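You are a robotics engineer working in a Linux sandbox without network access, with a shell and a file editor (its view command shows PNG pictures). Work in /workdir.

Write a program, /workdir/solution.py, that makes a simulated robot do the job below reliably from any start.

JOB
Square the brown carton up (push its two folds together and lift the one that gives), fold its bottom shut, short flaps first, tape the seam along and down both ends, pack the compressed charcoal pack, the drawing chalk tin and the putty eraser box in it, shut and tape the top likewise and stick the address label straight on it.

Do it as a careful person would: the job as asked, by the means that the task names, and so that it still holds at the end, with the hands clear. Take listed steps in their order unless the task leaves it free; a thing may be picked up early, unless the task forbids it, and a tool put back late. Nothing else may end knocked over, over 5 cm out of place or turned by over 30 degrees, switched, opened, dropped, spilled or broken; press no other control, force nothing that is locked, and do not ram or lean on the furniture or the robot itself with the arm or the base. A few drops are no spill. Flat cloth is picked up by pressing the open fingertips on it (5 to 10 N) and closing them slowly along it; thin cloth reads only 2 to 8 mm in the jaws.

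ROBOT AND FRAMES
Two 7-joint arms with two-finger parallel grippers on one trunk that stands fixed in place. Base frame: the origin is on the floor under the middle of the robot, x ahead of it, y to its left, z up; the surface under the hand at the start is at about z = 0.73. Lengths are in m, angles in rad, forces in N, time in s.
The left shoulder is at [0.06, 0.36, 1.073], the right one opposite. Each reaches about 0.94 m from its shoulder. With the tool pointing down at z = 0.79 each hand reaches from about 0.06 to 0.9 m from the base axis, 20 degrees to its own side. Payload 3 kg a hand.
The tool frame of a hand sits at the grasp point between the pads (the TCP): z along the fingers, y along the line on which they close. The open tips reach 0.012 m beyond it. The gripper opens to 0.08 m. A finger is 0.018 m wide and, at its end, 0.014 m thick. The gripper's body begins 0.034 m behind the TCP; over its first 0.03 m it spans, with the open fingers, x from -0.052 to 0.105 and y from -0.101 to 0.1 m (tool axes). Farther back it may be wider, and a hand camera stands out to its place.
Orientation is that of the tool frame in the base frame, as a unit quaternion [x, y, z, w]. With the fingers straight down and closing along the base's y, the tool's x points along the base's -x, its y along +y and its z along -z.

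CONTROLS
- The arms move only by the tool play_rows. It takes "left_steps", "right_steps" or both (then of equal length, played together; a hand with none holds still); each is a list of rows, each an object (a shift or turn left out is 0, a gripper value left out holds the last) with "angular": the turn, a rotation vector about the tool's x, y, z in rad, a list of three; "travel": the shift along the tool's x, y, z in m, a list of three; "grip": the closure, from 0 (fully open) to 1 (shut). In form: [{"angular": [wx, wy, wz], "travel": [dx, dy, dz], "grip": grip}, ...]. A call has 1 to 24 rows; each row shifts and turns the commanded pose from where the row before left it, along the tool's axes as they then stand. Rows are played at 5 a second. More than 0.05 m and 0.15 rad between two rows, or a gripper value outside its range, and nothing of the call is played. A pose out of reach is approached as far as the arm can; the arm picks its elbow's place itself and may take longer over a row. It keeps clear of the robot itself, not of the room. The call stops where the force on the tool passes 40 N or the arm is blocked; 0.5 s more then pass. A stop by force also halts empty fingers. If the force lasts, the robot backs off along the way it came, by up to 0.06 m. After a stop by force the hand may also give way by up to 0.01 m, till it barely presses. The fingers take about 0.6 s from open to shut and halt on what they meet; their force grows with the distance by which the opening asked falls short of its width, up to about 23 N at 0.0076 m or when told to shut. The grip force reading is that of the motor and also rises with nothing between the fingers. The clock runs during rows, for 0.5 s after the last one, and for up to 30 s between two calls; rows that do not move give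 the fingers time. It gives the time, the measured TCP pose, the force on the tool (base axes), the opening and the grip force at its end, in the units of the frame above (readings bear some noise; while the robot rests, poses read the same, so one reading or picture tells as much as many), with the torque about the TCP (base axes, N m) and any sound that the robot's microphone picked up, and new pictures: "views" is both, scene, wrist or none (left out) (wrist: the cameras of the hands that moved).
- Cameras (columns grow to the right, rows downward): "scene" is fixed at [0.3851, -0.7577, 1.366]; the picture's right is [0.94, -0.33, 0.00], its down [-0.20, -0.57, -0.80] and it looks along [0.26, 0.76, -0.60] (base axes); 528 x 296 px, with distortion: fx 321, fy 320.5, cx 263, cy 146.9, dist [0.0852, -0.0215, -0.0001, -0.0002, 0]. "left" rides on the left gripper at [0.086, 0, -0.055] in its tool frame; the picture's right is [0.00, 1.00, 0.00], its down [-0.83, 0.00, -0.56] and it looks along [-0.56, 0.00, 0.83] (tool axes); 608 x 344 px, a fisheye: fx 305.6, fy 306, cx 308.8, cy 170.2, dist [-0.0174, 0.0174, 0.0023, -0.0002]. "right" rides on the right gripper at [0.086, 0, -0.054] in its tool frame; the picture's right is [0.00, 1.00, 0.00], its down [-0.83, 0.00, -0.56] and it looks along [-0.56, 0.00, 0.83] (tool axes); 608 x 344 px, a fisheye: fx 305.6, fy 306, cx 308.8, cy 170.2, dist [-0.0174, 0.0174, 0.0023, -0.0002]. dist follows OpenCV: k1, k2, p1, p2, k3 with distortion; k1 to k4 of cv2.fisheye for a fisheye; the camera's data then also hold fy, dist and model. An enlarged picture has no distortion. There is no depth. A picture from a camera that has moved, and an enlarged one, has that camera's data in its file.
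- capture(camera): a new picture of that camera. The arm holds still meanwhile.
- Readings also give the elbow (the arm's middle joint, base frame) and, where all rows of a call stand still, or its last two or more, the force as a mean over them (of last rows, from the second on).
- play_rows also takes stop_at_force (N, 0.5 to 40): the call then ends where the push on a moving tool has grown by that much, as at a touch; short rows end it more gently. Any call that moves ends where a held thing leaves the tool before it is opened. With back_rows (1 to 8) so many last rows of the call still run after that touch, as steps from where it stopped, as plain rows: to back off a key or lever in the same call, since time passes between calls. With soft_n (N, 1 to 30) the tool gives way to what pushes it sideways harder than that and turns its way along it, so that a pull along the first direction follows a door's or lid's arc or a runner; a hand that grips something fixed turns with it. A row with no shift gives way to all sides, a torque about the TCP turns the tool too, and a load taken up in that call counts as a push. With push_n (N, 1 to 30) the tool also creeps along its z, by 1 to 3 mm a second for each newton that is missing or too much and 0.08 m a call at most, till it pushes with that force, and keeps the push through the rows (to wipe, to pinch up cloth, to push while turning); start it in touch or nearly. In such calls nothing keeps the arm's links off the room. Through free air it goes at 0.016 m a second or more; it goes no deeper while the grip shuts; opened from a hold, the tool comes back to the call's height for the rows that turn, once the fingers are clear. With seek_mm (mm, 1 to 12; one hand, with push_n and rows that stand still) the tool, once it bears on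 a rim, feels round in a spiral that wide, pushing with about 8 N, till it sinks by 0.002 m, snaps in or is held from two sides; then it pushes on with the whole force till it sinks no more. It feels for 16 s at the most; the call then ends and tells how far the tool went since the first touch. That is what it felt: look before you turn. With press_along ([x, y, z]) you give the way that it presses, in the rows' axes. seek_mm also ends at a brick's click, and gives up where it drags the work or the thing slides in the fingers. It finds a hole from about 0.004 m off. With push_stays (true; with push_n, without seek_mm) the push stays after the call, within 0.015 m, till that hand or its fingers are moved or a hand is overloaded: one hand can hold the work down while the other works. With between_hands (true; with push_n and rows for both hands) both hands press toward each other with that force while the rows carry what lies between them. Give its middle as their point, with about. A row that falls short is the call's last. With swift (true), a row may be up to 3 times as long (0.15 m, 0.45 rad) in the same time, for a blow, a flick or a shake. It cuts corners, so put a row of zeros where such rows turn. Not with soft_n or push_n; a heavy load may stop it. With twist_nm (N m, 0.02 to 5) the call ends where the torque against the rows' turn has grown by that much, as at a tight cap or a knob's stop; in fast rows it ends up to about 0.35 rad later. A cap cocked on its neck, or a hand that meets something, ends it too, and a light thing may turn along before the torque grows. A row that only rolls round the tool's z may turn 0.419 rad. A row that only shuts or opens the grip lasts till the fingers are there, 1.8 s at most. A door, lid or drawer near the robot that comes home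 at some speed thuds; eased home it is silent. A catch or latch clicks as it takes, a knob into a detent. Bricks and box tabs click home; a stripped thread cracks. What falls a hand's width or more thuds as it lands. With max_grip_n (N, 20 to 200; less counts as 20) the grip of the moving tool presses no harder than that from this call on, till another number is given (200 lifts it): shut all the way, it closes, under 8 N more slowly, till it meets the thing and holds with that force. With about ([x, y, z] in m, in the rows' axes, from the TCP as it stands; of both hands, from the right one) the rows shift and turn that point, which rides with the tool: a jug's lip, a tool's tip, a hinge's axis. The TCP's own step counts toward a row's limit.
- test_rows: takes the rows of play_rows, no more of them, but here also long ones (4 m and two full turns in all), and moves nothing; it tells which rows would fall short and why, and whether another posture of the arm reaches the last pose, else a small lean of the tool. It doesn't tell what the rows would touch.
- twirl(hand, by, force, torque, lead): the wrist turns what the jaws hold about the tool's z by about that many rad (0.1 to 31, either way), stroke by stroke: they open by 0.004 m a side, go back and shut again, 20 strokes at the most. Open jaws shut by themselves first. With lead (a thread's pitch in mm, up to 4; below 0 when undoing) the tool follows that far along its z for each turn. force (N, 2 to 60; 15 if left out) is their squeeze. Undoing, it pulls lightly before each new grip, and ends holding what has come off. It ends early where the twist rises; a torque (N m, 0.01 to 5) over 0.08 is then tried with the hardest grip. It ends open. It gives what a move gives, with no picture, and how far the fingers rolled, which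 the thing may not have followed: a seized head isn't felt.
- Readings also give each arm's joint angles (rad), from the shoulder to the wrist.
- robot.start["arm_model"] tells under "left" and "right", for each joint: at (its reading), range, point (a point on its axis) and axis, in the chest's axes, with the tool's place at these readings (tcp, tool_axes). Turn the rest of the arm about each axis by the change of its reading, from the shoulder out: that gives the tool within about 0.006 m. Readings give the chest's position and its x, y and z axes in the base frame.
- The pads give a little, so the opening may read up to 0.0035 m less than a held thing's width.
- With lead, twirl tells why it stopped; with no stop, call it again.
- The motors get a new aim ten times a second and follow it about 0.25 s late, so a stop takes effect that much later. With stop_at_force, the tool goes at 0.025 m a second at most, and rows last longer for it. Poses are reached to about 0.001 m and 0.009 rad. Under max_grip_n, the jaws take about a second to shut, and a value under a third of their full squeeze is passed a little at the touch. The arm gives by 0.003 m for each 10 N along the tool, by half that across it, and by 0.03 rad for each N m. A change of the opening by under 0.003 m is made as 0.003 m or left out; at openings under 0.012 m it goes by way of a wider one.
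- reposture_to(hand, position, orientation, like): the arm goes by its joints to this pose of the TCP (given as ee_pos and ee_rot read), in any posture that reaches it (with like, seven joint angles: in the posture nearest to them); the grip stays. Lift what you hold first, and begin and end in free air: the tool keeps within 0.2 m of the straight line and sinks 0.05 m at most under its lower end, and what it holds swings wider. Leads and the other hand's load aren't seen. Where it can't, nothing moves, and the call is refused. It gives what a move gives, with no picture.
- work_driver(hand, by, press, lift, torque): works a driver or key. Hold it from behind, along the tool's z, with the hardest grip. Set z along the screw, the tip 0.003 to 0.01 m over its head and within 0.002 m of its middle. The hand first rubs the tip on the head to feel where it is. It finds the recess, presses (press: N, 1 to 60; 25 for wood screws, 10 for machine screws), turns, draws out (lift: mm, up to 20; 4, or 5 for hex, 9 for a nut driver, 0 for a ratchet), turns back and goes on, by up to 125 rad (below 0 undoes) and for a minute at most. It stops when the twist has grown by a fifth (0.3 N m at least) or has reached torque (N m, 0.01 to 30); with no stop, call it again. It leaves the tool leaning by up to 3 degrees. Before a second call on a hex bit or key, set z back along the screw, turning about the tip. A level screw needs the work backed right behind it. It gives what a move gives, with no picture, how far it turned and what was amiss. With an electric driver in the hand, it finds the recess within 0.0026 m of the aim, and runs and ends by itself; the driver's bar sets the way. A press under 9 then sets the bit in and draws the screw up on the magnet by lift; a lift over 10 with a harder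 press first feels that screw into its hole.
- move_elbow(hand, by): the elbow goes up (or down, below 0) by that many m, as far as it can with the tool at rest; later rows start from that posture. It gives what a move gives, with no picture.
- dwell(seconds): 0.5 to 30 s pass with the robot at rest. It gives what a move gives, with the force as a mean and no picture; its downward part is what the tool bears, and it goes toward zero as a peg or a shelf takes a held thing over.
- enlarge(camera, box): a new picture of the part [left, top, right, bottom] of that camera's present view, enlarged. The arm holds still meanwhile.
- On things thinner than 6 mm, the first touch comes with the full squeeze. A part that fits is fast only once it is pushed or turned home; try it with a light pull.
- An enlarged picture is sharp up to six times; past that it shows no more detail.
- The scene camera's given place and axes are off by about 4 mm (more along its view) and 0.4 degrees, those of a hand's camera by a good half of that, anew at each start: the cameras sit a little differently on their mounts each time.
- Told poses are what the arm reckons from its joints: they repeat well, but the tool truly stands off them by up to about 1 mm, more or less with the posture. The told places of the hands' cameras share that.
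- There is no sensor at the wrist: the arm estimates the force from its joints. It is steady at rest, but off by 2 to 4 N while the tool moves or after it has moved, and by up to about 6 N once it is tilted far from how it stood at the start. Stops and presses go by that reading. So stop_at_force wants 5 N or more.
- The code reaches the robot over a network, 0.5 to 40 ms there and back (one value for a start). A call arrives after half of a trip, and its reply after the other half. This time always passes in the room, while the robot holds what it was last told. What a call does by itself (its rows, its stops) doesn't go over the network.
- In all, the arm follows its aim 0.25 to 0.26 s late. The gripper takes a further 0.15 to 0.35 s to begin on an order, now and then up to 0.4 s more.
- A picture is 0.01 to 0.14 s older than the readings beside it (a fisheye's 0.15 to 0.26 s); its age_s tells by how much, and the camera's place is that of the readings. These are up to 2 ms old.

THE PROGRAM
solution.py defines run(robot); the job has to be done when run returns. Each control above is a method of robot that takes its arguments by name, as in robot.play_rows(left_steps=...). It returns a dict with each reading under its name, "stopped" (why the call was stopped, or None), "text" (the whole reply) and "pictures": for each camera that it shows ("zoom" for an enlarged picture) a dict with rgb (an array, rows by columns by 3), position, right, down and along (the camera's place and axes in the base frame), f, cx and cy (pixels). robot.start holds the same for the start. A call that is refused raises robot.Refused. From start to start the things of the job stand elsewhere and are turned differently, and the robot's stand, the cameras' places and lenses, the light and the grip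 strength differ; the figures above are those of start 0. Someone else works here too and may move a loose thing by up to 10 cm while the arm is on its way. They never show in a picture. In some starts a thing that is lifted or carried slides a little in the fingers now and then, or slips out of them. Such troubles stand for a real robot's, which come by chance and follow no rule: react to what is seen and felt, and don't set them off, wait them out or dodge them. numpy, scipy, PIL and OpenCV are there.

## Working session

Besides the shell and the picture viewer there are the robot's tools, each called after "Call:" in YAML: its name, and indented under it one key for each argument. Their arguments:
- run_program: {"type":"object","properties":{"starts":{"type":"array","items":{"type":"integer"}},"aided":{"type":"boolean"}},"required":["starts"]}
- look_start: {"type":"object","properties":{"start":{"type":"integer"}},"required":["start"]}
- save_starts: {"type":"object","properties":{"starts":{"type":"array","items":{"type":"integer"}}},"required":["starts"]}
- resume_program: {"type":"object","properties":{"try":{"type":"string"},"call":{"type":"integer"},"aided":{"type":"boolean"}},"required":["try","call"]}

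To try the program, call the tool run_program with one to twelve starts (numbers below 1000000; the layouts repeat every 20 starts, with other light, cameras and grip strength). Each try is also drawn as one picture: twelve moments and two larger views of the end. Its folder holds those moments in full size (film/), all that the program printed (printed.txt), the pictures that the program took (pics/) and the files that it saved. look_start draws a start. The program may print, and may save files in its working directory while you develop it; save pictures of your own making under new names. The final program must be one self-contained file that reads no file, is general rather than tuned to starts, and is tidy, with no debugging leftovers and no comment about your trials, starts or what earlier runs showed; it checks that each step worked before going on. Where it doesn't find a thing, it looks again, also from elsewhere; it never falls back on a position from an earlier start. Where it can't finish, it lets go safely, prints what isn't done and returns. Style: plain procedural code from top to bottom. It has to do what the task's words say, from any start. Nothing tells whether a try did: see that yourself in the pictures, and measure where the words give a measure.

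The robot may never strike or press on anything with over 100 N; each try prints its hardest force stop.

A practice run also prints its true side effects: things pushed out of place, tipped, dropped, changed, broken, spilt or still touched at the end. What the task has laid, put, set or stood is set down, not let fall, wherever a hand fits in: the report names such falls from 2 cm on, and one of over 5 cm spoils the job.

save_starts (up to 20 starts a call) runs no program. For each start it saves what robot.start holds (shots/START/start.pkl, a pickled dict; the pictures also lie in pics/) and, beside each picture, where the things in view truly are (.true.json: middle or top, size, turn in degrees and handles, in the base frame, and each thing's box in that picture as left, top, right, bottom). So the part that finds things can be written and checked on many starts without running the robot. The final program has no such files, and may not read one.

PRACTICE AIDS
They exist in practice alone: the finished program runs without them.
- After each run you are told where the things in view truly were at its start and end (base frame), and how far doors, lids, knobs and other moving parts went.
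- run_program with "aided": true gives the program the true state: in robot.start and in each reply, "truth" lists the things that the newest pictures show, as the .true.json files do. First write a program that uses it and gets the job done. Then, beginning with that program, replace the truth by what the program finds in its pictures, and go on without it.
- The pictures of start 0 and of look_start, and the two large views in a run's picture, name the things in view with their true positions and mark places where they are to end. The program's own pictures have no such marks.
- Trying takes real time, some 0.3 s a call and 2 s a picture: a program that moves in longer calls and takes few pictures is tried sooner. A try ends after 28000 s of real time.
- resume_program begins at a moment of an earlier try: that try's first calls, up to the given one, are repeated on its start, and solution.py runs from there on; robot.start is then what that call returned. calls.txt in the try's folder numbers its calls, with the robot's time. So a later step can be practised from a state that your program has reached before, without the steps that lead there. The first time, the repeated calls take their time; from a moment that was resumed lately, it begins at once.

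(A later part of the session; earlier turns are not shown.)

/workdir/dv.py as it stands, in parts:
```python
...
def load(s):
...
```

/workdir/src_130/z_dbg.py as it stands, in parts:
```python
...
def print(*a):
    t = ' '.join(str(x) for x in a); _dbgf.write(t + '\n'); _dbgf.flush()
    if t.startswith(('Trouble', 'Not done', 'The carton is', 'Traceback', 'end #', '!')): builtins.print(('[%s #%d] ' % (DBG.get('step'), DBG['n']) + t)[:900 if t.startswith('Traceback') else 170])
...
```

Call:
run_program:
  starts: [300,301,302,303,304,305,306,307,308,309,310,311]
  aided: false

```text
start 300: the program ran to its end; ended at 824 s after 467 calls; force stops 0; side effects: none; picture: runs/138_start300/film.png
truly, at the start (base frame, m): brown carton middle [0.591, -0.132, 0.732], turned -59.0 degrees; compressed charcoal pack middle [0.611, 0.18, 0.76], turned -89.0 degrees; brown carton inside top [0.557, -0.152, 0.813], turned -59.0 degrees; drawing chalk tin middle [0.521, 0.193, 0.759], turned -89.0 degrees; putty eraser box middle [0.533, 0.079, 0.765], turned 1.0 degrees; address label middle [0.722, 0.11, 0.805], turned -103.0 degrees; order board middle [0.567, 0.149, 0.746], turned -89.0 degrees; brown carton back bottom flap middle [0.6, -0.313, 0.741], turned to 0.0 degrees (shut 90.0, open 0.0); brown carton back wall middle [0.674, -0.269, 0.741], turned to 178.0 degrees (shut 90.0, open 0.0); brown carton right bottom flap middle [0.619, -0.337, 0.735], turned to -0.0 degrees (shut 90.0, open 0.0); label feeder middle [0.747, 0.104, 0.767], turned -103.0 degrees; brown carton back top flap middle [0.748, -0.224, 0.741], turned to 0.0 degrees (shut 90.0, open 0.0); brown carton front bottom flap middle [0.517, -0.177, 0.732], turned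 to 0.0 degrees (shut 90.0, open 0.0); brown carton left bottom flap middle [0.505, -0.149, 0.738], turned to 0.0 degrees (shut 90.0, open 0.0); brown carton left wall middle [0.576, -0.106, 0.738], turned to 2.0 degrees (shut 90.0, open 0.0); brown carton left top flap middle [0.646, -0.063, 0.738], turned to 0.0 degrees (shut 90.0, open 0.0)
truly, at the end (base frame, m): brown carton middle [0.626, -0.253, 0.777], turned -180.0 degrees; address label middle [0.617, -0.132, 0.826], turned -90.0 degrees; order board middle [0.567, 0.149, 0.746], turned -89.0 degrees; red tape gun middle [0.661, -0.511, 0.759], turned 4.0 degrees; brown carton back top flap middle [0.619, -0.13, 0.823], turned to 90.3 degrees (shut 90.0, open 0.0); brown carton back wall middle [0.619, -0.089, 0.777], turned to 92.4 degrees (shut 90.0, open 0.0); label feeder middle [0.747, 0.104, 0.767], turned -103.0 degrees; brown carton right top flap middle [0.551, -0.17, 0.819], turned to 90.4 degrees (shut 90.0, open 0.0)
truly, parts that move: brown carton back bottom flap turns from 90 (shut) to 0 (open) degrees: 0 at the start, -2.4 to 90.3 on the way, 90 at the end; brown carton back wall turns from 90 (shut) to 0 (open) degrees: 178 at the start, 45 to 178 on the way, 92.4 at the end; brown carton right bottom flap turns from 90 (shut) to 0 (open) degrees: -0 at the start, -0 to 152 on the way, 89.7 at the end; brown carton back top flap turns from 90 (shut) to 0 (open) degrees: 0 at the start, -84.3 to 90.3 on the way, 90.3 at the end; brown carton front bottom flap turns from 90 (shut) to 0 (open) degrees: 0 at the start, 0 to 90.3 on the way, 90 at the end; brown carton left bottom flap turns from 90 (shut) to 0 (open) degrees: 0 at the start, 0 to 151.4 on the way, 89.7 at the end; brown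 carton left wall turns from 90 (shut) to 0 (open) degrees: 2 at the start, 2 to 135 on the way, 87.6 at the end; brown carton left top flap turns from 90 (shut) to 0 (open) degrees: 0 at the start, 0 to 152.4 on the way, 91.9 at the end
The carton is packed, taped and labelled.

start 301: the program ran to its end; ended at 893 s after 498 calls; force stops 0; side effects: none; picture: runs/138_start301/film.png
truly, at the start (base frame, m): brown carton middle [0.594, -0.054, 0.732], turned -89.0 degrees; compressed charcoal pack middle [0.602, 0.25, 0.76], turned -99.0 degrees; brown carton inside top [0.554, -0.054, 0.813], turned -89.0 degrees; drawing chalk tin middle [0.515, 0.278, 0.759], turned -99.0 degrees; putty eraser box middle [0.508, 0.163, 0.765], turned -9.0 degrees; address label middle [0.739, 0.126, 0.805], turned -60.0 degrees; order board middle [0.553, 0.227, 0.746], turned -99.0 degrees; brown carton back bottom flap middle [0.509, -0.215, 0.741], turned to 0.0 degrees (shut 90.0, open 0.0); brown carton right bottom flap middle [0.514, -0.245, 0.735], turned to -0.0 degrees (shut 90.0, open 0.0); brown carton back wall middle [0.596, -0.214, 0.741], turned to 178.0 degrees (shut 90.0, open 0.0); brown carton front bottom flap middle [0.507, -0.055, 0.732], turned to 0.0 degrees (shut 90.0, open 0.0); brown carton left bottom flap middle [0.511, -0.025, 0.738], turned to 0.0 degrees (shut 90.0, open 0.0); brown carton right wall middle [0.596, -0.244, 0.735], turned to 2.0 degrees (shut 90.0, open 0.0); label feeder middle [0.762, 0.139, 0.767], turned -60.0 degrees; brown carton left wall middle [0.593, -0.024, 0.738], turned to 2.0 degrees (shut 90.0, open 0.0); brown carton back top flap middle [0.682, -0.212, 0.741], turned to 0.0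 degrees (shut 90.0, open 0.0)
truly, at the end (base frame, m): brown carton middle [0.628, -0.25, 0.777], turned -180.0 degrees; address label middle [0.615, -0.129, 0.825], turned -90.0 degrees; order board middle [0.553, 0.227, 0.746], turned -99.0 degrees; red tape gun middle [0.612, -0.41, 0.759], turned 9.0 degrees; brown carton back top flap middle [0.622, -0.127, 0.823], turned to 90.3 degrees (shut 90.0, open 0.0); brown carton back wall middle [0.622, -0.087, 0.777], turned to 92.3 degrees (shut 90.0, open 0.0); brown carton right top flap middle [0.554, -0.167, 0.819], turned to 90.8 degrees (shut 90.0, open 0.0); label feeder middle [0.761, 0.139, 0.767], turned -60.0 degrees
truly, parts that move: brown carton back bottom flap turns from 90 (shut) to 0 (open) degrees: 0 at the start, -2.7 to 90.3 on the way, 90 at the end; brown carton right bottom flap turns from 90 (shut) to 0 (open) degrees: -0 at the start, -0 to 150.4 on the way, 89.7 at the end; brown carton back wall turns from 90 (shut) to 0 (open) degrees: 178 at the start, 45 to 178 on the way, 92.3 at the end; brown carton front bottom flap turns from 90 (shut) to 0 (open) degrees: 0 at the start, 0 to 90.3 on the way, 90 at the end; brown carton left bottom flap turns from 90 (shut) to 0 (open) degrees: 0 at the start, 0 to 149 on the way, 89.7 at the end; brown carton right wall turns from 90 (shut) to 0 (open) degrees: 2 at the start, 2 to 135 on the way, 87.7 at the end; brown carton left wall turns from 90 (shut) to 0 (open) degrees: 2 at the start, 2 to 135 on the way, 87.7 at the end; brown carton back top flap turns from 90 (shut) to 0 (open) degrees: 0 at the start, -85.7 to 90.3 on the way, 90.3 at the end
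Trouble: the tape gun has slid in the jaws
The carton is packed, taped and labelled.

start 302: the program ran to its end; ended at 808 s after 450 calls; force stops 0; side effects: none; picture: runs/138_start302/film.png
truly, at the start (base frame, m): brown carton middle [0.698, -0.082, 0.732], turned -92.0 degrees; compressed charcoal pack middle [0.607, 0.13, 0.76], turned 88.0 degrees; brown carton inside top [0.658, -0.081, 0.813], turned -92.0 degrees; drawing chalk tin middle [0.696, 0.112, 0.759], turned 88.0 degrees; putty eraser box middle [0.69, 0.227, 0.765], turned 178.0 degrees; address label middle [0.818, 0.122, 0.805], turned -85.0 degrees; order board middle [0.653, 0.158, 0.746], turned 88.0 degrees; brown carton back bottom flap middle [0.607, -0.24, 0.741], turned to 0.0 degrees (shut 90.0, open 0.0); brown carton front bottom flap middle [0.611, -0.08, 0.732], turned to 0.0 degrees (shut 90.0, open 0.0); brown carton left bottom flap middle [0.616, -0.05, 0.738], turned to 0.0 degrees (shut 90.0, open 0.0); brown carton right bottom flap middle [0.61, -0.27, 0.735], turned to -0.0 degrees (shut 90.0, open 0.0); brown carton back wall middle [0.693, -0.242, 0.741], turned to 178.0 degrees (shut 90.0, open 0.0); brown carton left wall middle [0.699, -0.052, 0.738], turned to 2.0 degrees (shut 90.0, open 0.0); brown carton right wall middle [0.693, -0.273, 0.735], turned to 2.0 degrees (shut 90.0, open 0.0); label feeder middle [0.844, 0.124, 0.767], turned -85.0 degrees; brown carton back top flap middle [0.78, -0.245, 0.741], turned to 0.0 degrees (shut 90.0, open 0.0)
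truly, at the end (base frame, m): brown carton middle [0.659, -0.252, 0.777], turned -179.0 degrees; address label middle [0.648, -0.13, 0.826], turned -89.0 degrees; order board middle [0.653, 0.158, 0.746], turned 88.0 degrees; brown carton back top flap middle [0.65, -0.13, 0.823], turned to 90.3 degrees (shut 90.0, open 0.0); brown carton back wall middle [0.649, -0.089, 0.777], turned to 92.4 degrees (shut 90.0, open 0.0); brown carton right top flap middle [0.583, -0.17, 0.819], turned to 90.9 degrees (shut 90.0, open 0.0)
truly, parts that move: brown carton back bottom flap turns from 90 (shut) to 0 (open) degrees: 0 at the start, -2.4 to 90.3 on the way, 90 at the end; brown carton front bottom flap turns from 90 (shut) to 0 (open) degrees: 0 at the start, 0 to 90.3 on the way, 90 at the end; brown carton left bottom flap turns from 90 (shut) to 0 (open) degrees: 0 at the start, 0 to 149.5 on the way, 89.7 at the end; brown carton right bottom flap turns from 90 (shut) to 0 (open) degrees: -0 at the start, -0 to 150.5 on the way, 89.7 at the end; brown carton back wall turns from 90 (shut) to 0 (open) degrees: 178 at the start, 45 to 178 on the way, 92.4 at the end; brown carton left wall turns from 90 (shut) to 0 (open) degrees: 2 at the start, 2 to 135 on the way, 87.6 at the end; brown carton right wall turns from 90 (shut) to 0 (open) degrees: 2 at the start, 2 to 135 on the way, 87.6 at the end; brown carton back top flap turns from 90 (shut) to 0 (open) degrees: 0 at the start, -83.7 to 90.3 on the way, 90.3 at the end
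The carton is packed, taped and labelled.

start 303: the program ran to its end; ended at 848 s after 474 calls; force stops 0; side effects: none; picture: runs/138_start303/film.png
truly, at the start (base frame, m): brown carton middle [0.541, -0.174, 0.732], turned -82.0 degrees; compressed charcoal pack middle [0.55, 0.145, 0.76], turned -88.0 degrees; brown carton inside top [0.502, -0.18, 0.813], turned -82.0 degrees; drawing chalk tin middle [0.459, 0.157, 0.759], turned -88.0 degrees; putty eraser box middle [0.473, 0.043, 0.765], turned 2.0 degrees; address label middle [0.663, 0.121, 0.805], turned -104.0 degrees; brown carton left wall middle [0.537, -0.144, 0.738], turned to 2.0 degrees (shut 90.0, open 0.0); label feeder middle [0.688, 0.115, 0.767], turned -104.0 degrees; brown carton left bottom flap middle [0.455, -0.156, 0.738], turned to 0.0 degrees (shut 90.0, open 0.0); brown carton back wall middle [0.564, -0.332, 0.741], turned to 178.0 degrees (shut 90.0, open 0.0); brown carton front bottom flap middle [0.456, -0.186, 0.732], turned to 0.0 degrees (shut 90.0, open 0.0); order board middle [0.506, 0.114, 0.746], turned -88.0 degrees; brown carton back bottom flap middle [0.478, -0.344, 0.741], turned to 0.0 degrees (shut 90.0, open 0.0); brown carton left top flap middle [0.618, -0.133, 0.738], turned to 0.0 degrees (shut 90.0, open 0.0); brown carton front top flap middle [0.626, -0.162, 0.732], turned to 0.0 degrees (shut 90.0, open 0.0); brown carton right wall middle [0.568, -0.362, 0.735], turned to 2.0 degrees (shut 90.0, open 0.0)
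truly, at the end (base frame, m): brown carton middle [0.629, -0.306, 0.777], turned -180.0 degrees; address label middle [0.618, -0.185, 0.825], turned -90.0 degrees; order board middle [0.506, 0.114, 0.746], turned -88.0 degrees; red tape gun middle [0.597, -0.518, 0.759], turned 13.0 degrees; label feeder middle [0.688, 0.115, 0.767], turned -104.0 degrees; brown carton front top flap middle [0.629, -0.265, 0.823], turned to 90.2 degrees (shut 90.0, open 0.0)
truly, parts that move: brown carton left wall turns from 90 (shut) to 0 (open) degrees: 2 at the start, 2 to 135 on the way, 88.7 at the end; brown carton left bottom flap turns from 90 (shut) to 0 (open) degrees: 0 at the start, 0 to 148.1 on the way, 89.7 at the end; brown carton back wall turns from 90 (shut) to 0 (open) degrees: 178 at the start, 45 to 178 on the way, 91.3 at the end; brown carton front bottom flap turns from 90 (shut) to 0 (open) degrees: 0 at the start, 0 to 90.1 on the way, 90 at the end; brown carton back bottom flap turns from 90 (shut) to 0 (open) degrees: 0 at the start, -2.4 to 90.1 on the way, 90 at the end; brown carton left top flap turns from 90 (shut) to 0 (open) degrees: 0 at the start, 0 to 148.8 on the way, 90 at the end; brown carton front top flap turns from 90 (shut) to 0 (open) degrees: 0 at the start, -85 to 90.3 on the way, 90.2 at the end; brown carton right wall turns from 90 (shut) to 0 (open) degrees: 2 at the start, 2 to 135 on the way, 88.7 at the end
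The carton is packed, taped and labelled.

start 304: the program ran to its end; ended at 866 s after 482 calls; force stops 0; side effects: none; picture: runs/138_start304/film.png
truly, at the start (base frame, m): brown carton middle [0.543, -0.07, 0.732], turned -95.0 degrees; compressed charcoal pack middle [0.57, 0.223, 0.76], turned -84.0 degrees; brown carton inside top [0.503, -0.066, 0.813], turned -95.0 degrees; drawing chalk tin middle [0.479, 0.229, 0.759], turned -84.0 degrees; putty eraser box middle [0.5, 0.116, 0.765], turned 6.0 degrees; address label middle [0.685, 0.222, 0.805], turned -95.0 degrees; brown carton back wall middle [0.528, -0.229, 0.741], turned to 178.0 degrees (shut 90.0, open 0.0); order board middle [0.528, 0.189, 0.746], turned -84.0 degrees; brown carton left wall middle [0.545, -0.04, 0.738], turned to 2.0 degrees (shut 90.0, open 0.0); brown carton back bottom flap middle [0.442, -0.222, 0.741], turned to 0.0 degrees (shut 90.0, open 0.0); brown carton front bottom flap middle [0.457, -0.062, 0.732], turned to 0.0 degrees (shut 90.0, open 0.0); brown carton left bottom flap middle [0.463, -0.033, 0.738], turned to 0.0 degrees (shut 90.0, open 0.0); brown carton back top flap middle [0.614, -0.237, 0.741], turned to 0.0 degrees (shut 90.0, open 0.0); brown carton right wall middle [0.526, -0.259, 0.735], turned to 2.0 degrees (shut 90.0, open 0.0); brown carton front top flap middle [0.629, -0.078, 0.732], turned to 0.0 degrees (shut 90.0, open 0.0); brown carton left top flap middle [0.627, -0.047, 0.738], turned to 0.0 degrees (shut 90.0, open 0.0)
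truly, at the end (base frame, m): brown carton middle [0.628, -0.252, 0.777], turned 180.0 degrees; address label middle [0.619, -0.13, 0.825], turned -90.0 degrees; order board middle [0.528, 0.189, 0.746], turned -84.0 degrees; red tape gun middle [0.588, -0.444, 0.759], turned 31.0 degrees; label feeder middle [0.711, 0.22, 0.767], turned -95.0 degrees; brown carton back top flap middle [0.623, -0.129, 0.823], turned to 90.3 degrees (shut 90.0, open 0.0); brown carton back wall middle [0.623, -0.088, 0.777], turned to 92.1 degrees (shut 90.0, open 0.0); brown carton right top flap middle [0.554, -0.169, 0.819], turned to 90.0 degrees (shut 90.0, open 0.0)
truly, parts that move: brown carton back wall turns from 90 (shut) to 0 (open) degrees: 178 at the start, 45 to 178 on the way, 92.1 at the end; brown carton left wall turns from 90 (shut) to 0 (open) degrees: 2 at the start, 2 to 135 on the way, 87.9 at the end; brown carton back bottom flap turns from 90 (shut) to 0 (open) degrees: 0 at the start, -2.7 to 90.3 on the way, 90 at the end; brown carton front bottom flap turns from 90 (shut) to 0 (open) degrees: 0 at the start, 0 to 90.3 on the way, 90 at the end; brown carton left bottom flap turns from 90 (shut) to 0 (open) degrees: 0 at the start, 0 to 146.7 on the way, 89.7 at the end; brown carton back top flap turns from 90 (shut) to 0 (open) degrees: 0 at the start, -84.1 to 90.3 on the way, 90.3 at the end; brown carton right wall turns from 90 (shut) to 0 (open) degrees: 2 at the start, 2 to 135 on the way, 87.9 at the end; brown carton front top flap turns from 90 (shut) to 0 (open) degrees: 0 at the start, -85.1 to 90.3 on the way, 90.2 at the end
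The carton is packed, taped and labelled.

start 305: the program ran to its end; ended at 936 s after 512 calls; force stops 1, the hardest at 40 N; side effects: none; picture: runs/138_start305/film.png
truly, at the start (base frame, m): brown carton middle [0.684, -0.128, 0.732], turned -107.0 degrees; compressed charcoal pack middle [0.567, 0.132, 0.76], turned 92.0 degrees; brown carton inside top [0.646, -0.116, 0.813], turned -107.0 degrees; drawing chalk tin middle [0.658, 0.12, 0.759], turned 92.0 degrees; putty eraser box middle [0.644, 0.235, 0.765], turned -178.0 degrees; address label middle [0.784, 0.107, 0.805], turned -120.0 degrees; order board middle [0.611, 0.164, 0.746], turned 92.0 degrees; brown carton back wall middle [0.636, -0.28, 0.741], turned to 178.0 degrees (shut 90.0, open 0.0); brown carton back bottom flap middle [0.554, -0.255, 0.741], turned to 0.0 degrees (shut 90.0, open 0.0); brown carton back top flap middle [0.719, -0.306, 0.741], turned to 0.0 degrees (shut 90.0, open 0.0); label feeder middle [0.807, 0.094, 0.767], turned -120.0 degrees; brown carton front bottom flap middle [0.602, -0.102, 0.732], turned to 0.0 degrees (shut 90.0, open 0.0); brown carton front top flap middle [0.767, -0.154, 0.732], turned to 0.0 degrees (shut 90.0, open 0.0); brown carton left wall middle [0.693, -0.099, 0.738], turned to 2.0 degrees (shut 90.0, open 0.0); red tape gun middle [0.697, -0.548, 0.759], turned -8.0 degrees; brown carton left bottom flap middle [0.614, -0.074, 0.738], turned to 0.0 degrees (shut 90.0, open 0.0)
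truly, at the end (base frame, m): brown carton middle [0.626, -0.254, 0.777], turned 180.0 degrees; address label middle [0.615, -0.129, 0.825], turned -90.0 degrees; order board middle [0.611, 0.164, 0.746], turned 92.0 degrees; red tape gun middle [0.699, -0.547, 0.759], turned -7.0 degrees; brown carton back top flap middle [0.62, -0.131, 0.823], turned to 90.3 degrees (shut 90.0, open 0.0); brown carton back wall middle [0.62, -0.09, 0.777], turned to 92.4 degrees (shut 90.0, open 0.0); brown carton right top flap middle [0.552, -0.171, 0.819], turned to 90.6 degrees (shut 90.0, open 0.0)
truly, parts that move: brown carton back wall turns from 90 (shut) to 0 (open) degrees: 178 at the start, 45 to 178 on the way, 92.4 at the end; brown carton back bottom flap turns from 90 (shut) to 0 (open) degrees: 0 at the start, -2.3 to 90.3 on the way, 90 at the end; brown carton back top flap turns from 90 (shut) to 0 (open) degrees: 0 at the start, -85 to 90.3 on the way, 90.3 at the end; brown carton front bottom flap turns from 90 (shut) to 0 (open) degrees: 0 at the start, 0 to 90.3 on the way, 90 at the end; brown carton front top flap turns from 90 (shut) to 0 (open) degrees: 0 at the start, -85 to 90.3 on the way, 90.2 at the end; brown carton left wall turns from 90 (shut) to 0 (open) degrees: 2 at the start, 2 to 135 on the way, 87.6 at the end; brown carton left bottom flap turns from 90 (shut) to 0 (open) degrees: 0 at the start, 0 to 152.3 on the way, 89.7 at the end; brown carton right bottom flap turns from 90 (shut) to 0 (open) degrees: -0 at the start, -0 to 151.3 on the way, 89.7 at the end
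Trouble: stopped in row 9 (right hand): the force on the tool passed its limit at 40 N (the readings are from after the stop); the commanded pose is now the measured one
The carton is packed, taped and labelled.

start 306: the program ran to its end; ended at 819 s after 458 calls; force stops 0; side effects: none; picture: runs/138_start306/film.png
truly, at the start (base frame, m): brown carton middle [0.562, -0.218, 0.732], turned -10.0 degrees; compressed charcoal pack middle [0.501, 0.088, 0.76], turned 84.0 degrees; brown carton inside top [0.555, -0.257, 0.813], turned -10.0 degrees; drawing chalk tin middle [0.589, 0.064, 0.759], turned 84.0 degrees; putty eraser box middle [0.59, 0.179, 0.765], turned 174.0 degrees; address label middle [0.724, 0.109, 0.805], turned -96.0 degrees; brown carton left bottom flap middle [0.518, -0.294, 0.738], turned to 0.0 degrees (shut 90.0, open 0.0); brown carton front bottom flap middle [0.547, -0.303, 0.732], turned to 0.0 degrees (shut 90.0, open 0.0); brown carton left wall middle [0.532, -0.213, 0.738], turned to 2.0 degrees (shut 90.0, open 0.0); order board middle [0.548, 0.113, 0.746], turned 84.0 degrees; brown carton back bottom flap middle [0.705, -0.33, 0.741], turned to 0.0 degrees (shut 90.0, open 0.0); brown carton left top flap middle [0.546, -0.132, 0.738], turned to 0.0 degrees (shut 90.0, open 0.0); brown carton back wall middle [0.719, -0.245, 0.741], turned to 178.0 degrees (shut 90.0, open 0.0); brown carton front top flap middle [0.576, -0.133, 0.732], turned to 0.0 degrees (shut 90.0, open 0.0); red tape gun middle [0.645, -0.548, 0.759], turned -8.0 degrees; brown carton back top flap middle [0.734, -0.16, 0.741], turned to 0.0 degrees (shut 90.0, open 0.0)
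truly, at the end (base frame, m): brown carton middle [0.628, -0.301, 0.777], turned -179.0 degrees; address label middle [0.615, -0.179, 0.825], turned -89.0 degrees; order board middle [0.548, 0.113, 0.746], turned 84.0 degrees; red tape gun middle [0.645, -0.55, 0.759], turned -8.0 degrees; label feeder middle [0.75, 0.106, 0.767], turned -96.0 degrees; brown carton front top flap middle [0.627, -0.261, 0.823], turned to 90.2 degrees (shut 90.0, open 0.0)
truly, parts that move: brown carton left bottom flap turns from 90 (shut) to 0 (open) degrees: 0 at the start, 0 to 149.4 on the way, 89.7 at the end; brown carton front bottom flap turns from 90 (shut) to 0 (open) degrees: 0 at the start, 0 to 90.3 on the way, 90 at the end; brown carton left wall turns from 90 (shut) to 0 (open) degrees: 2 at the start, 2 to 135 on the way, 87.6 at the end; brown carton back bottom flap turns from 90 (shut) to 0 (open) degrees: 0 at the start, -2.4 to 90.3 on the way, 90 at the end; brown carton left top flap turns from 90 (shut) to 0 (open) degrees: 0 at the start, 0 to 150.2 on the way, 90.4 at the end; brown carton back wall turns from 90 (shut) to 0 (open) degrees: 178 at the start, 45 to 178 on the way, 92.4 at the end; brown carton front top flap turns from 90 (shut) to 0 (open) degrees: 0 at the start, -85.7 to 90.3 on the way, 90.2 at the end; brown carton back top flap turns from 90 (shut) to 0 (open) degrees: 0 at the start, -84.7 to 90.3 on the way, 90.3 at the end
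The carton is packed, taped and labelled.

start 307: the program ran to its end; ended at 932 s after 521 calls; force stops 0; side effects: none; picture: runs/138_start307/film.png
truly, at the start (base frame, m): brown carton middle [0.543, -0.155, 0.732], turned -90.0 degrees; compressed charcoal pack middle [0.552, 0.13, 0.76], turned -90.0 degrees; brown carton inside top [0.503, -0.155, 0.813], turned -90.0 degrees; drawing chalk tin middle [0.462, 0.145, 0.759], turned -90.0 degrees; putty eraser box middle [0.472, 0.03, 0.765], turned 0.0 degrees; address label middle [0.66, 0.09, 0.805], turned -90.0 degrees; brown carton back top flap middle [0.629, -0.315, 0.741], turned to 0.0 degrees (shut 90.0, open 0.0); brown carton back wall middle [0.543, -0.315, 0.741], turned to 178.0 degrees (shut 90.0, open 0.0); brown carton right top flap middle [0.626, -0.345, 0.735], turned to -0.0 degrees (shut 90.0, open 0.0); brown carton right wall middle [0.543, -0.345, 0.735], turned to 2.0 degrees (shut 90.0, open 0.0); brown carton back bottom flap middle [0.457, -0.315, 0.741], turned to 0.0 degrees (shut 90.0, open 0.0); brown carton right bottom flap middle [0.461, -0.345, 0.735], turned to -0.0 degrees (shut 90.0, open 0.0); label feeder middle [0.686, 0.09, 0.767], turned -90.0 degrees; brown carton front top flap middle [0.629, -0.155, 0.732], turned to 0.0 degrees (shut 90.0, open 0.0); order board middle [0.507, 0.1, 0.746], turned -90.0 degrees; brown carton left top flap middle [0.625, -0.125, 0.738], turned to 0.0 degrees (shut 90.0, open 0.0)
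truly, at the end (base frame, m): brown carton middle [0.628, -0.302, 0.777], turned -179.0 degrees; address label middle [0.616, -0.18, 0.825], turned -89.0 degrees; red tape gun middle [0.574, -0.543, 0.759], turned 11.0 degrees; order board middle [0.507, 0.1, 0.746], turned -90.0 degrees; label feeder middle [0.686, 0.09, 0.767], turned -90.0 degrees; brown carton front top flap middle [0.628, -0.261, 0.823], turned to 90.2 degrees (shut 90.0, open 0.0)
truly, parts that move: brown carton back top flap turns from 90 (shut) to 0 (open) degrees: 0 at the start, -85 to 90.3 on the way, 90.3 at the end; brown carton back wall turns from 90 (shut) to 0 (open) degrees: 178 at the start, 45 to 178 on the way, 92.4 at the end; brown carton right top flap turns from 90 (shut) to 0 (open) degrees: -0 at the start, -0 to 150.3 on the way, 90.5 at the end; brown carton right wall turns from 90 (shut) to 0 (open) degrees: 2 at the start, 2 to 135 on the way, 87.6 at the end; brown carton back bottom flap turns from 90 (shut) to 0 (open) degrees: 0 at the start, -2.8 to 90.3 on the way, 90 at the end; brown carton right bottom flap turns from 90 (shut) to 0 (open) degrees: -0 at the start, -0 to 149.5 on the way, 89.7 at the end; brown carton front top flap turns from 90 (shut) to 0 (open) degrees: 0 at the start, -86.4 to 90.3 on the way, 90.2 at the end; brown carton left top flap turns from 90 (shut) to 0 (open) degrees: 0 at the start, 0 to 149.4 on the way, 90 at the end
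Trouble: the eraser box slipped out of the jaws
Trouble: the tape gun has slid in the jaws
The carton is packed, taped and labelled.

start 308: the program ran to its end; ended at 822 s after 457 calls; force stops 0; side effects: none; picture: runs/138_start308/film.png
truly, at the start (base frame, m): brown carton middle [0.643, -0.155, 0.732], turned -90.0 degrees; compressed charcoal pack middle [0.654, 0.12, 0.76], turned -95.0 degrees; brown carton inside top [0.603, -0.155, 0.813], turned -90.0 degrees; drawing chalk tin middle [0.565, 0.142, 0.759], turned -95.0 degrees; putty eraser box middle [0.566, 0.027, 0.765], turned -5.0 degrees; address label middle [0.775, 0.032, 0.805], turned -104.0 degrees; order board middle [0.606, 0.094, 0.746], turned -95.0 degrees; brown carton front bottom flap middle [0.557, -0.155, 0.732], turned to 0.0 degrees (shut 90.0, open 0.0); brown carton left bottom flap middle [0.561, -0.125, 0.738], turned to 0.0 degrees (shut 90.0, open 0.0); brown carton back bottom flap middle [0.557, -0.315, 0.741], turned to 0.0 degrees (shut 90.0, open 0.0); brown carton right bottom flap middle [0.561, -0.345, 0.735], turned to -0.0 degrees (shut 90.0, open 0.0); brown carton left wall middle [0.643, -0.125, 0.738], turned to 2.0 degrees (shut 90.0, open 0.0); brown carton back wall middle [0.643, -0.315, 0.741], turned to 178.0 degrees (shut 90.0, open 0.0); brown carton left top flap middle [0.725, -0.125, 0.738], turned to 0.0 degrees (shut 90.0, open 0.0); brown carton front top flap middle [0.729, -0.155, 0.732], turned to 0.0 degrees (shut 90.0, open 0.0); brown carton back top flap middle [0.729, -0.315, 0.741], turned to 0.0 degrees (shut 90.0, open 0.0)
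truly, at the end (base frame, m): brown carton middle [0.626, -0.313, 0.777], turned -179.0 degrees; address label middle [0.615, -0.193, 0.826], turned -89.0 degrees; order board middle [0.606, 0.094, 0.746], turned -95.0 degrees; red tape gun middle [0.68, -0.561, 0.759], turned 3.0 degrees; brown carton front top flap middle [0.625, -0.272, 0.823], turned to 90.2 degrees (shut 90.0, open 0.0)
truly, parts that move: brown carton front bottom flap turns from 90 (shut) to 0 (open) degrees: 0 at the start, 0 to 90.3 on the way, 90 at the end; brown carton left bottom flap turns from 90 (shut) to 0 (open) degrees: 0 at the start, 0 to 151.1 on the way, 89.7 at the end; brown carton back bottom flap turns from 90 (shut) to 0 (open) degrees: 0 at the start, -2.3 to 90.3 on the way, 90 at the end; brown carton right bottom flap turns from 90 (shut) to 0 (open) degrees: -0 at the start, -0 to 151.7 on the way, 89.7 at the end; brown carton left wall turns from 90 (shut) to 0 (open) degrees: 2 at the start, 2 to 135 on the way, 87.6 at the end; brown carton back wall turns from 90 (shut) to 0 (open) degrees: 178 at the start, 45 to 178 on the way, 92.4 at the end; brown carton left top flap turns from 90 (shut) to 0 (open) degrees: 0 at the start, 0 to 152.2 on the way, 91.9 at the end; brown carton front top flap turns from 90 (shut) to 0 (open) degrees: 0 at the start, -86.1 to 90.4 on the way, 90.2 at the end
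The carton is packed, taped and labelled.

start 309: the program ran to its end; ended at 848 s after 473 calls; force stops 0; side effects: none; picture: runs/138_start309/film.png
truly, at the start (base frame, m): brown carton middle [0.593, -0.055, 0.732], turned -90.0 degrees; compressed charcoal pack middle [0.596, 0.223, 0.76], turned -84.0 degrees; brown carton inside top [0.553, -0.055, 0.813], turned -90.0 degrees; drawing chalk tin middle [0.505, 0.229, 0.759], turned -84.0 degrees; putty eraser box middle [0.527, 0.115, 0.765], turned 6.0 degrees; address label middle [0.729, 0.216, 0.805], turned -63.0 degrees; brown carton back wall middle [0.593, -0.215, 0.741], turned to 178.0 degrees (shut 90.0, open 0.0); brown carton back top flap middle [0.679, -0.215, 0.741], turned to 0.0 degrees (shut 90.0, open 0.0); brown carton back bottom flap middle [0.507, -0.215, 0.741], turned to 0.0 degrees (shut 90.0, open 0.0); order board middle [0.554, 0.188, 0.746], turned -84.0 degrees; brown carton front top flap middle [0.679, -0.055, 0.732], turned to 0.0 degrees (shut 90.0, open 0.0); brown carton left wall middle [0.593, -0.025, 0.738], turned to 2.0 degrees (shut 90.0, open 0.0); brown carton front bottom flap middle [0.507, -0.055, 0.732], turned to 0.0 degrees (shut 90.0, open 0.0); brown carton left top flap middle [0.675, -0.025, 0.738], turned to 0.0 degrees (shut 90.0, open 0.0); brown carton left bottom flap middle [0.511, -0.025, 0.738], turned to 0.0 degrees (shut 90.0, open 0.0); red tape gun middle [0.662, -0.457, 0.759], turned 16.0 degrees
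truly, at the end (base frame, m): brown carton middle [0.623, -0.251, 0.777], turned 180.0 degrees; address label middle [0.614, -0.129, 0.825], turned -90.0 degrees; order board middle [0.554, 0.188, 0.746], turned -84.0 degrees; red tape gun middle [0.663, -0.455, 0.759], turned 16.0 degrees; brown carton back top flap middle [0.622, -0.128, 0.823], turned to 90.3 degrees (shut 90.0, open 0.0); brown carton back wall middle [0.622, -0.087, 0.777], turned to 90.8 degrees (shut 90.0, open 0.0); label feeder middle [0.752, 0.228, 0.767], turned -63.0 degrees; brown carton right top flap middle [0.551, -0.169, 0.818], turned to 91.2 degrees (shut 90.0, open 0.0)
truly, parts that move: brown carton back wall turns from 90 (shut) to 0 (open) degrees: 178 at the start, 45 to 178 on the way, 90.8 at the end; brown carton back top flap turns from 90 (shut) to 0 (open) degrees: 0 at the start, -84.9 to 90.4 on the way, 90.3 at the end; brown carton back bottom flap turns from 90 (shut) to 0 (open) degrees: 0 at the start, -2.4 to 90.3 on the way, 90 at the end; brown carton front top flap turns from 90 (shut) to 0 (open) degrees: 0 at the start, -85.6 to 90.4 on the way, 90.3 at the end; brown carton left wall turns from 90 (shut) to 0 (open) degrees: 2 at the start, 2 to 135 on the way, 89.2 at the end; brown carton front bottom flap turns from 90 (shut) to 0 (open) degrees: 0 at the start, -0.5 to 90.3 on the way, 90 at the end; brown carton left top flap turns from 90 (shut) to 0 (open) degrees: 0 at the start, 0 to 151.6 on the way, 91.6 at the end; brown carton left bottom flap turns from 90 (shut) to 0 (open) degrees: 0 at the start, 0 to 150.4 on the way, 89.7 at the end
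The carton is packed, taped and labelled.

start 310: the program ran to its end; ended at 826 s after 468 calls; force stops 0; side effects: none; picture: runs/138_start310/film.png
truly, at the start (base frame, m): brown carton middle [0.593, -0.133, 0.732], turned -82.0 degrees; compressed charcoal pack middle [0.599, 0.142, 0.76], turned -89.0 degrees; brown carton inside top [0.554, -0.139, 0.813], turned -82.0 degrees; drawing chalk tin middle [0.509, 0.156, 0.759], turned -89.0 degrees; putty eraser box middle [0.52, 0.041, 0.765], turned 1.0 degrees; address label middle [0.727, 0.119, 0.805], turned -81.0 degrees; brown carton front bottom flap middle [0.507, -0.145, 0.732], turned to 0.0 degrees (shut 90.0, open 0.0); brown carton left bottom flap middle [0.507, -0.114, 0.738], turned to 0.0 degrees (shut 90.0, open 0.0); brown carton back bottom flap middle [0.529, -0.303, 0.741], turned to 0.0 degrees (shut 90.0, open 0.0); brown carton left wall middle [0.589, -0.103, 0.738], turned to 2.0 degrees (shut 90.0, open 0.0); brown carton right bottom flap middle [0.537, -0.333, 0.735], turned to -0.0 degrees (shut 90.0, open 0.0); brown carton back wall middle [0.614, -0.292, 0.741], turned to 178.0 degrees (shut 90.0, open 0.0); order board middle [0.555, 0.112, 0.746], turned -89.0 degrees; brown carton right wall middle [0.618, -0.322, 0.735], turned to 2.0 degrees (shut 90.0, open 0.0); brown carton left top flap middle [0.671, -0.093, 0.738], turned to 0.0 degrees (shut 90.0, open 0.0); brown carton front top flap middle [0.679, -0.122, 0.732], turned to 0.0 degrees (shut 90.0, open 0.0)
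truly, at the end (base frame, m): brown carton middle [0.626, -0.292, 0.777], turned -180.0 degrees; address label middle [0.614, -0.172, 0.825], turned -90.0 degrees; order board middle [0.555, 0.112, 0.746], turned -89.0 degrees; red tape gun middle [0.63, -0.568, 0.759], turned 7.0 degrees; label feeder middle [0.753, 0.123, 0.767], turned -81.0 degrees
truly, parts that move: brown carton front bottom flap turns from 90 (shut) to 0 (open) degrees: 0 at the start, 0 to 90.3 on the way, 90 at the end; brown carton left bottom flap turns from 90 (shut) to 0 (open) degrees: 0 at the start, 0 to 149.8 on the way, 89.7 at the end; brown carton back bottom flap turns from 90 (shut) to 0 (open) degrees: 0 at the start, -2.4 to 90.3 on the way, 90 at the end; brown carton left wall turns from 90 (shut) to 0 (open) degrees: 2 at the start, 2 to 135 on the way, 87.6 at the end; brown carton right bottom flap turns from 90 (shut) to 0 (open) degrees: -0 at the start, -0 to 152.3 on the way, 89.7 at the end; brown carton back wall turns from 90 (shut) to 0 (open) degrees: 178 at the start, 45 to 178 on the way, 92.4 at the end; brown carton right wall turns from 90 (shut) to 0 (open) degrees: 2 at the start, 2 to 135 on the way, 87.6 at the end; brown carton left top flap turns from 90 (shut) to 0 (open) degrees: 0 at the start, 0 to 149.2 on the way, 90.1 at the end
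The carton is packed, taped and labelled.

start 311: the program ran to its end; ended at 894 s after 497 calls; force stops 0; side effects: none; picture: runs/138_start311/film.png
truly, at the start (base frame, m): brown carton middle [0.593, -0.155, 0.732], turned -90.0 degrees; compressed charcoal pack middle [0.589, 0.137, 0.76], turned -89.0 degrees; brown carton inside top [0.553, -0.155, 0.813], turned -90.0 degrees; drawing chalk tin middle [0.499, 0.151, 0.759], turned -89.0 degrees; putty eraser box middle [0.51, 0.036, 0.765], turned 1.0 degrees; address label middle [0.699, 0.034, 0.805], turned -86.0 degrees; brown carton back wall middle [0.593, -0.315, 0.741], turned to 178.0 degrees (shut 90.0, open 0.0); brown carton back bottom flap middle [0.507, -0.315, 0.741], turned to 0.0 degrees (shut 90.0, open 0.0); brown carton left wall middle [0.593, -0.125, 0.738], turned to 2.0 degrees (shut 90.0, open 0.0); brown carton front bottom flap middle [0.507, -0.155, 0.732], turned to 0.0 degrees (shut 90.0, open 0.0); brown carton left bottom flap middle [0.511, -0.125, 0.738], turned to 0.0 degrees (shut 90.0, open 0.0); brown carton back top flap middle [0.679, -0.315, 0.741], turned to 0.0 degrees (shut 90.0, open 0.0); brown carton front top flap middle [0.679, -0.155, 0.732], turned to 0.0 degrees (shut 90.0, open 0.0); brown carton left top flap middle [0.675, -0.125, 0.738], turned to 0.0 degrees (shut 90.0, open 0.0); order board middle [0.544, 0.106, 0.746], turned -89.0 degrees; label feeder middle [0.725, 0.035, 0.767], turned -86.0 degrees
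truly, at the end (base frame, m): brown carton middle [0.623, -0.317, 0.777], turned 180.0 degrees; address label middle [0.614, -0.197, 0.826], turned -90.0 degrees; order board middle [0.544, 0.106, 0.746], turned -89.0 degrees; red tape gun middle [0.662, -0.528, 0.759], turned 24.0 degrees; label feeder middle [0.725, 0.035, 0.767], turned -86.0 degrees; brown carton front top flap middle [0.623, -0.276, 0.823], turned to 90.2 degrees (shut 90.0, open 0.0); brown carton right top flap middle [0.551, -0.235, 0.819], turned to 90.0 degrees (shut 90.0, open 0.0)
truly, parts that move: brown carton back wall turns from 90 (shut) to 0 (open) degrees: 178 at the start, 45 to 178 on the way, 91 at the end; brown carton back bottom flap turns from 90 (shut) to 0 (open) degrees: 0 at the start, -2.4 to 90.3 on the way, 90 at the end; brown carton left wall turns from 90 (shut) to 0 (open) degrees: 2 at the start, 2 to 135 on the way, 89 at the end; brown carton front bottom flap turns from 90 (shut) to 0 (open) degrees: 0 at the start, 0 to 90.3 on the way, 90 at the end; brown carton left bottom flap turns from 90 (shut) to 0 (open) degrees: 0 at the start, 0 to 148.6 on the way, 89.7 at the end; brown carton back top flap turns from 90 (shut) to 0 (open) degrees: 0 at the start, -83 to 90.3 on the way, 90.3 at the end; brown carton front top flap turns from 90 (shut) to 0 (open) degrees: 0 at the start, -85 to 90.3 on the way, 90.2 at the end; brown carton left top flap turns from 90 (shut) to 0 (open) degrees: 0 at the start, 0 to 148.3 on the way, 90 at the end
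Trouble: the tape gun has slid in the jaws
The carton is packed, taped and labelled.
```

```bash
cd /workdir; ls runs/138_start305 runs/138_start305/film | head -40; grep -n -i -E "40 N|stop" runs/138_start305/calls.txt | grep -v stop_at | head; head -3 runs/138_start305/calls.txt | cut -c1-300; python3 -c "
from PIL import Image; print(Image.open('/workdir/runs/138_start305/film.png').size)"; cat tile.py
```

```text
runs/138_start305:
calls.txt
film
film.png
pics
printed.txt
solution.py

runs/138_start305/film:
00_0s.png
01_37s.png
02_75s.png
03_103s.png
04_152s.png
05_217s.png
06_306s.png
07_427s.png
08_589s.png
09_694s.png
10_813s.png
11_936s.png
1 4.0 s play_rows
2 4.0 s capture
3 4.1 s capture
(1280, 1000)
import sys,cv2,numpy as np,os
# tile.py out cols cellw files...
out,cols,w=sys.argv[1],int(sys.argv[2]),int(sys.argv[3])
ims=[]
for f in sys.argv[4:]:
    im=cv2.imread(f)
    if im is None: continue
    im=cv2.resize(im,(w,int(im.shape[0]*w/im.shape[1])),interpolation=cv2.INTER_AREA if w<im.shape[1] else cv2.INTER_CUBIC)
    cv2.putText(im,os.path.basename(f)[:-4],(3,14),0,0.45,(0,255,255),1); ims.append(im)
rows=[]
for i in range(0,len(ims),cols):
    r=ims[i:i+cols]; h=max(x.shape[0] for x in r)
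    row=np.zeros((h,w*cols,3),np.uint8)
    for j,x in enumerate(r): row[:x.shape[0],j*w:(j+1)*w]=x
    rows.append(row)
cv2.imwrite(out,np.vstack(rows))
```

View /workdir/runs/138_start305/film.png

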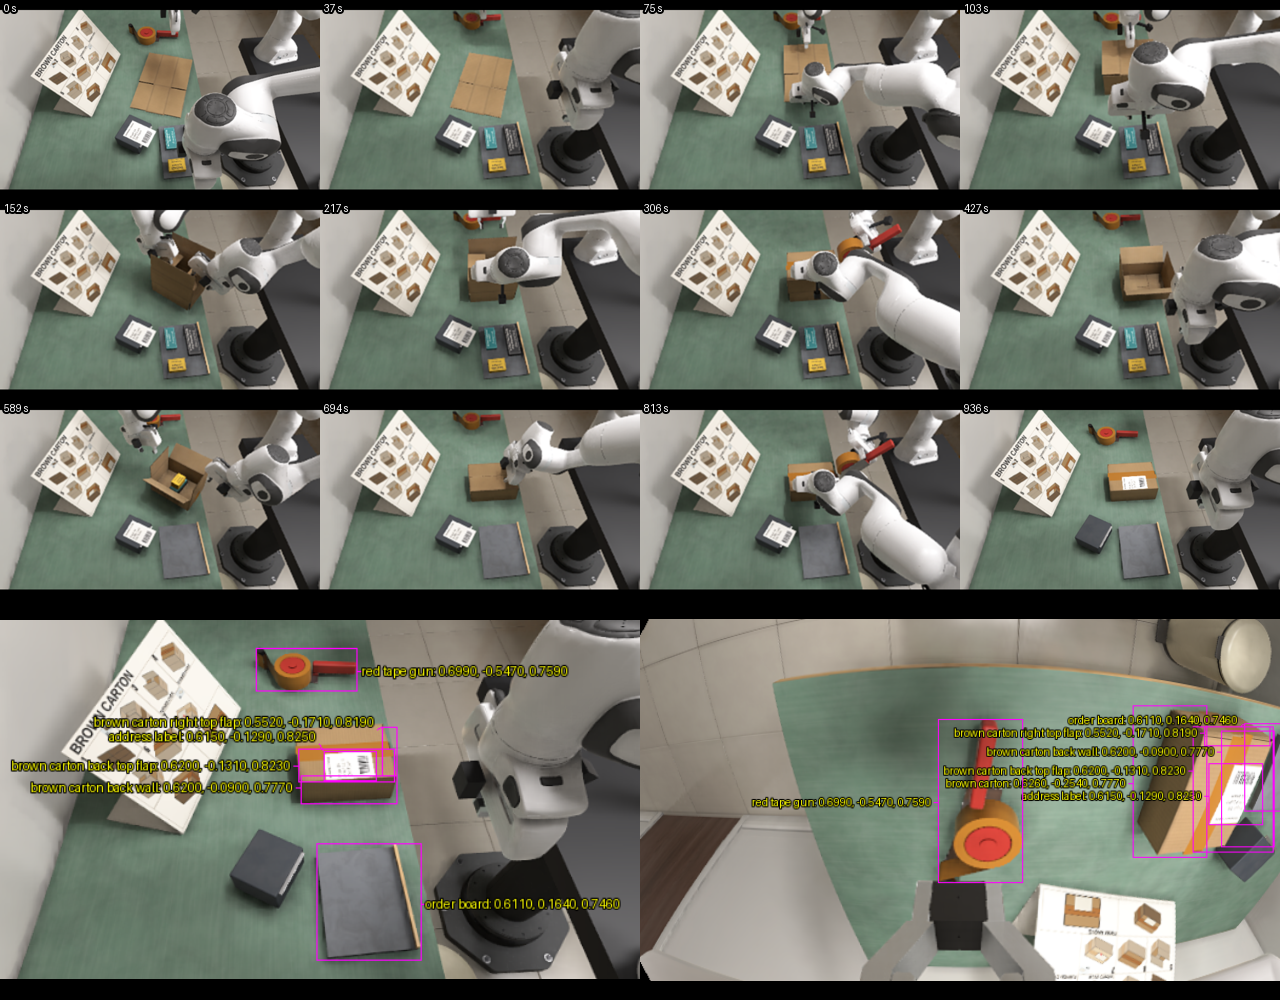

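```bash
cd /workdir && awk '$2>690 && $2<860 {printf "%s:%s:%s ",$1,$2,substr($4,1,4)}' runs/138_start305/calls.txt; echo; ls runs/138_start305/pics | grep png | tail -32 | tr '\n' ' '; cat runs/138_start305/printed.txt
```

```text
386:692.5:play 387:694.4:play 388:696.7:play 389:696.8:capt 390:698.0:play 391:700.7:play 392:702.4:play 393:702.4:capt 394:704.4:play 395:708.5:play 396:711.1:play 397:711.9:play 398:716.4:play 399:720.8:play 400:728.0:play 401:729.2:play 402:730.5:play 403:731.9:play 404:733.4:play 405:735.4:repo 406:736.6:play 407:738.4:repo 408:741.0:play 409:742.5:repo 410:745.6:play 411:745.7:capt 412:745.7:capt 413:747.6:repo 414:749.5:play 415:753.3:play 416:753.3:capt 417:757.3:play 418:759.2:play 419:761.8:play 420:761.8:capt 421:763.1:play 422:765.9:play 423:767.7:play 424:767.8:capt 425:770.5:play 426:775.4:play 427:778.5:play 428:778.5:capt 429:780.1:play 430:781.4:play 431:784.5:play 432:785.5:play 433:786.4:play 434:787.4:play 435:788.3:play 436:789.2:play 437:791.0:play 438:792.3:play 439:795.9:play 440:797.4:play 441:802.8:play 442:807.5:play 443:808.6:play 444:810.2:play 445:812.7:play 446:813.7:play 447:817.0:play 448:821.4:play 449:823.3:play 450:824.9:play 451:826.8:play 452:828.2:play 453:829.3:play 454:830.5:play 455:831.6:play 456:834.5:repo 457:838.0:play 458:838.1:capt 459:838.1:capt 460:843.2:play 461:843.2:capt 462:844.7:repo 463:850.1:play 464:851.2:play 465:853.8:play 466:853.8:capt 467:859.2:play 468:859.2:capt 
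374_left.png 375_right.png 398_left.png 399_right.png 402_left.png 403_right.png 413_left.png 414_right.png 424_left.png 425_right.png 428_left.png 429_right.png 433_right.png 438_right.png 442_right.png 461_left.png 462_right.png 466_right.png 470_right.png 474_right.png 479_right.png 510_left.png 511_right.png 513_right.png 518_left.png 521_left.png 528_left.png 542_left.png 543_right.png 561_left.png 562_right.png 564_right.png Trouble: stopped in row 9 (right hand): the force on the tool passed its limit at 40 N (the readings are from after the stop); the commanded pose is now the measured one
The carton is packed, taped and labelled.
```

```bash
cd /workdir && P=runs/138_start305/pics; python3 tile.py v/a.png 3 500 $P/433_right.png $P/438_right.png $P/442_right.png $P/461_left.png $P/462_right.png $P/474_right.png; for n in 433 438 442 470 474 479; do python3 -c "
import json; d=json.load(open('$P/${n}_right.json')); print($n,[round(x,3) for x in d['position']])"; done; sed -n '/^def run_gun/,/^    allow_for/p' solution.py | head -5;  ./lg 128_start265 330 400 'run_gun|roll|take_gun|set_jaws' | cut -c1-110 | head -24
```

```text
433 [0.512, -0.748, 1.104]
438 [0.541, -0.706, 0.982]
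442 [0.543, -0.708, 0.811]
470 [0.599, -0.705, 0.982]
474 [0.599, -0.707, 0.813]
479 [0.735, -0.224, 1.041]
def run_gun(gun_place):
    """The left hand holds the flaps down while the right one runs the gun up the far wall, along and down the near one."""
    box = box_frame(*STATE["carton"])
    beside = gun_grasp(box[0, 3] + 0.065, box[1, 3] - 0.27, 0)
    low = -TOP_TAPE_END if STATE["upright"] else -BOTTOM_TAPE_END
338 t588 set_jaws:417| L[0.643,0.2387,0.7831] F[0.2,-2.1,-0.4] o0.0435 | bbf=90 btf=-49 ftf=-49 lbf=90 lw=89 c
345 t599 set_jaws:417| L[0.5585,-0.1616,0.8143] F[0.2,-0.6,-0.1] o0.0605 | bbf=90 btf=-49 fbf=90 lbf=90 lw=89 
357 t619 set_jaws:417| R[0.5587,-0.2979,0.8651] F[-0.7,0.5,0.3] o0.0032 | bbf=90 fbf=90 ftf=-48 lbf=90 lw=89 r
359 t623 set_jaws:417| R[0.5066,-0.2597,0.8659] F[-1.0,0.3,1.2] o0.0401 | bbf=90 fbf=90 ftf=-48 lbf=90 lw=89 r
394 t688 set_jaws:417| R[0.5026,-0.2578,0.8659] F[-0.3,0.6,-0.1] o0.0032 | bbf=90 fbf=90 ftf=-47 lbf=90 ltf=87
396 t692 set_jaws:417| R[0.62,-0.2982,0.8659] F[-0.2,0.2,0.7] o0.0401 | bbf=90 fbf=90 ftf=-47 lbf=90 ltf=87 lw
```

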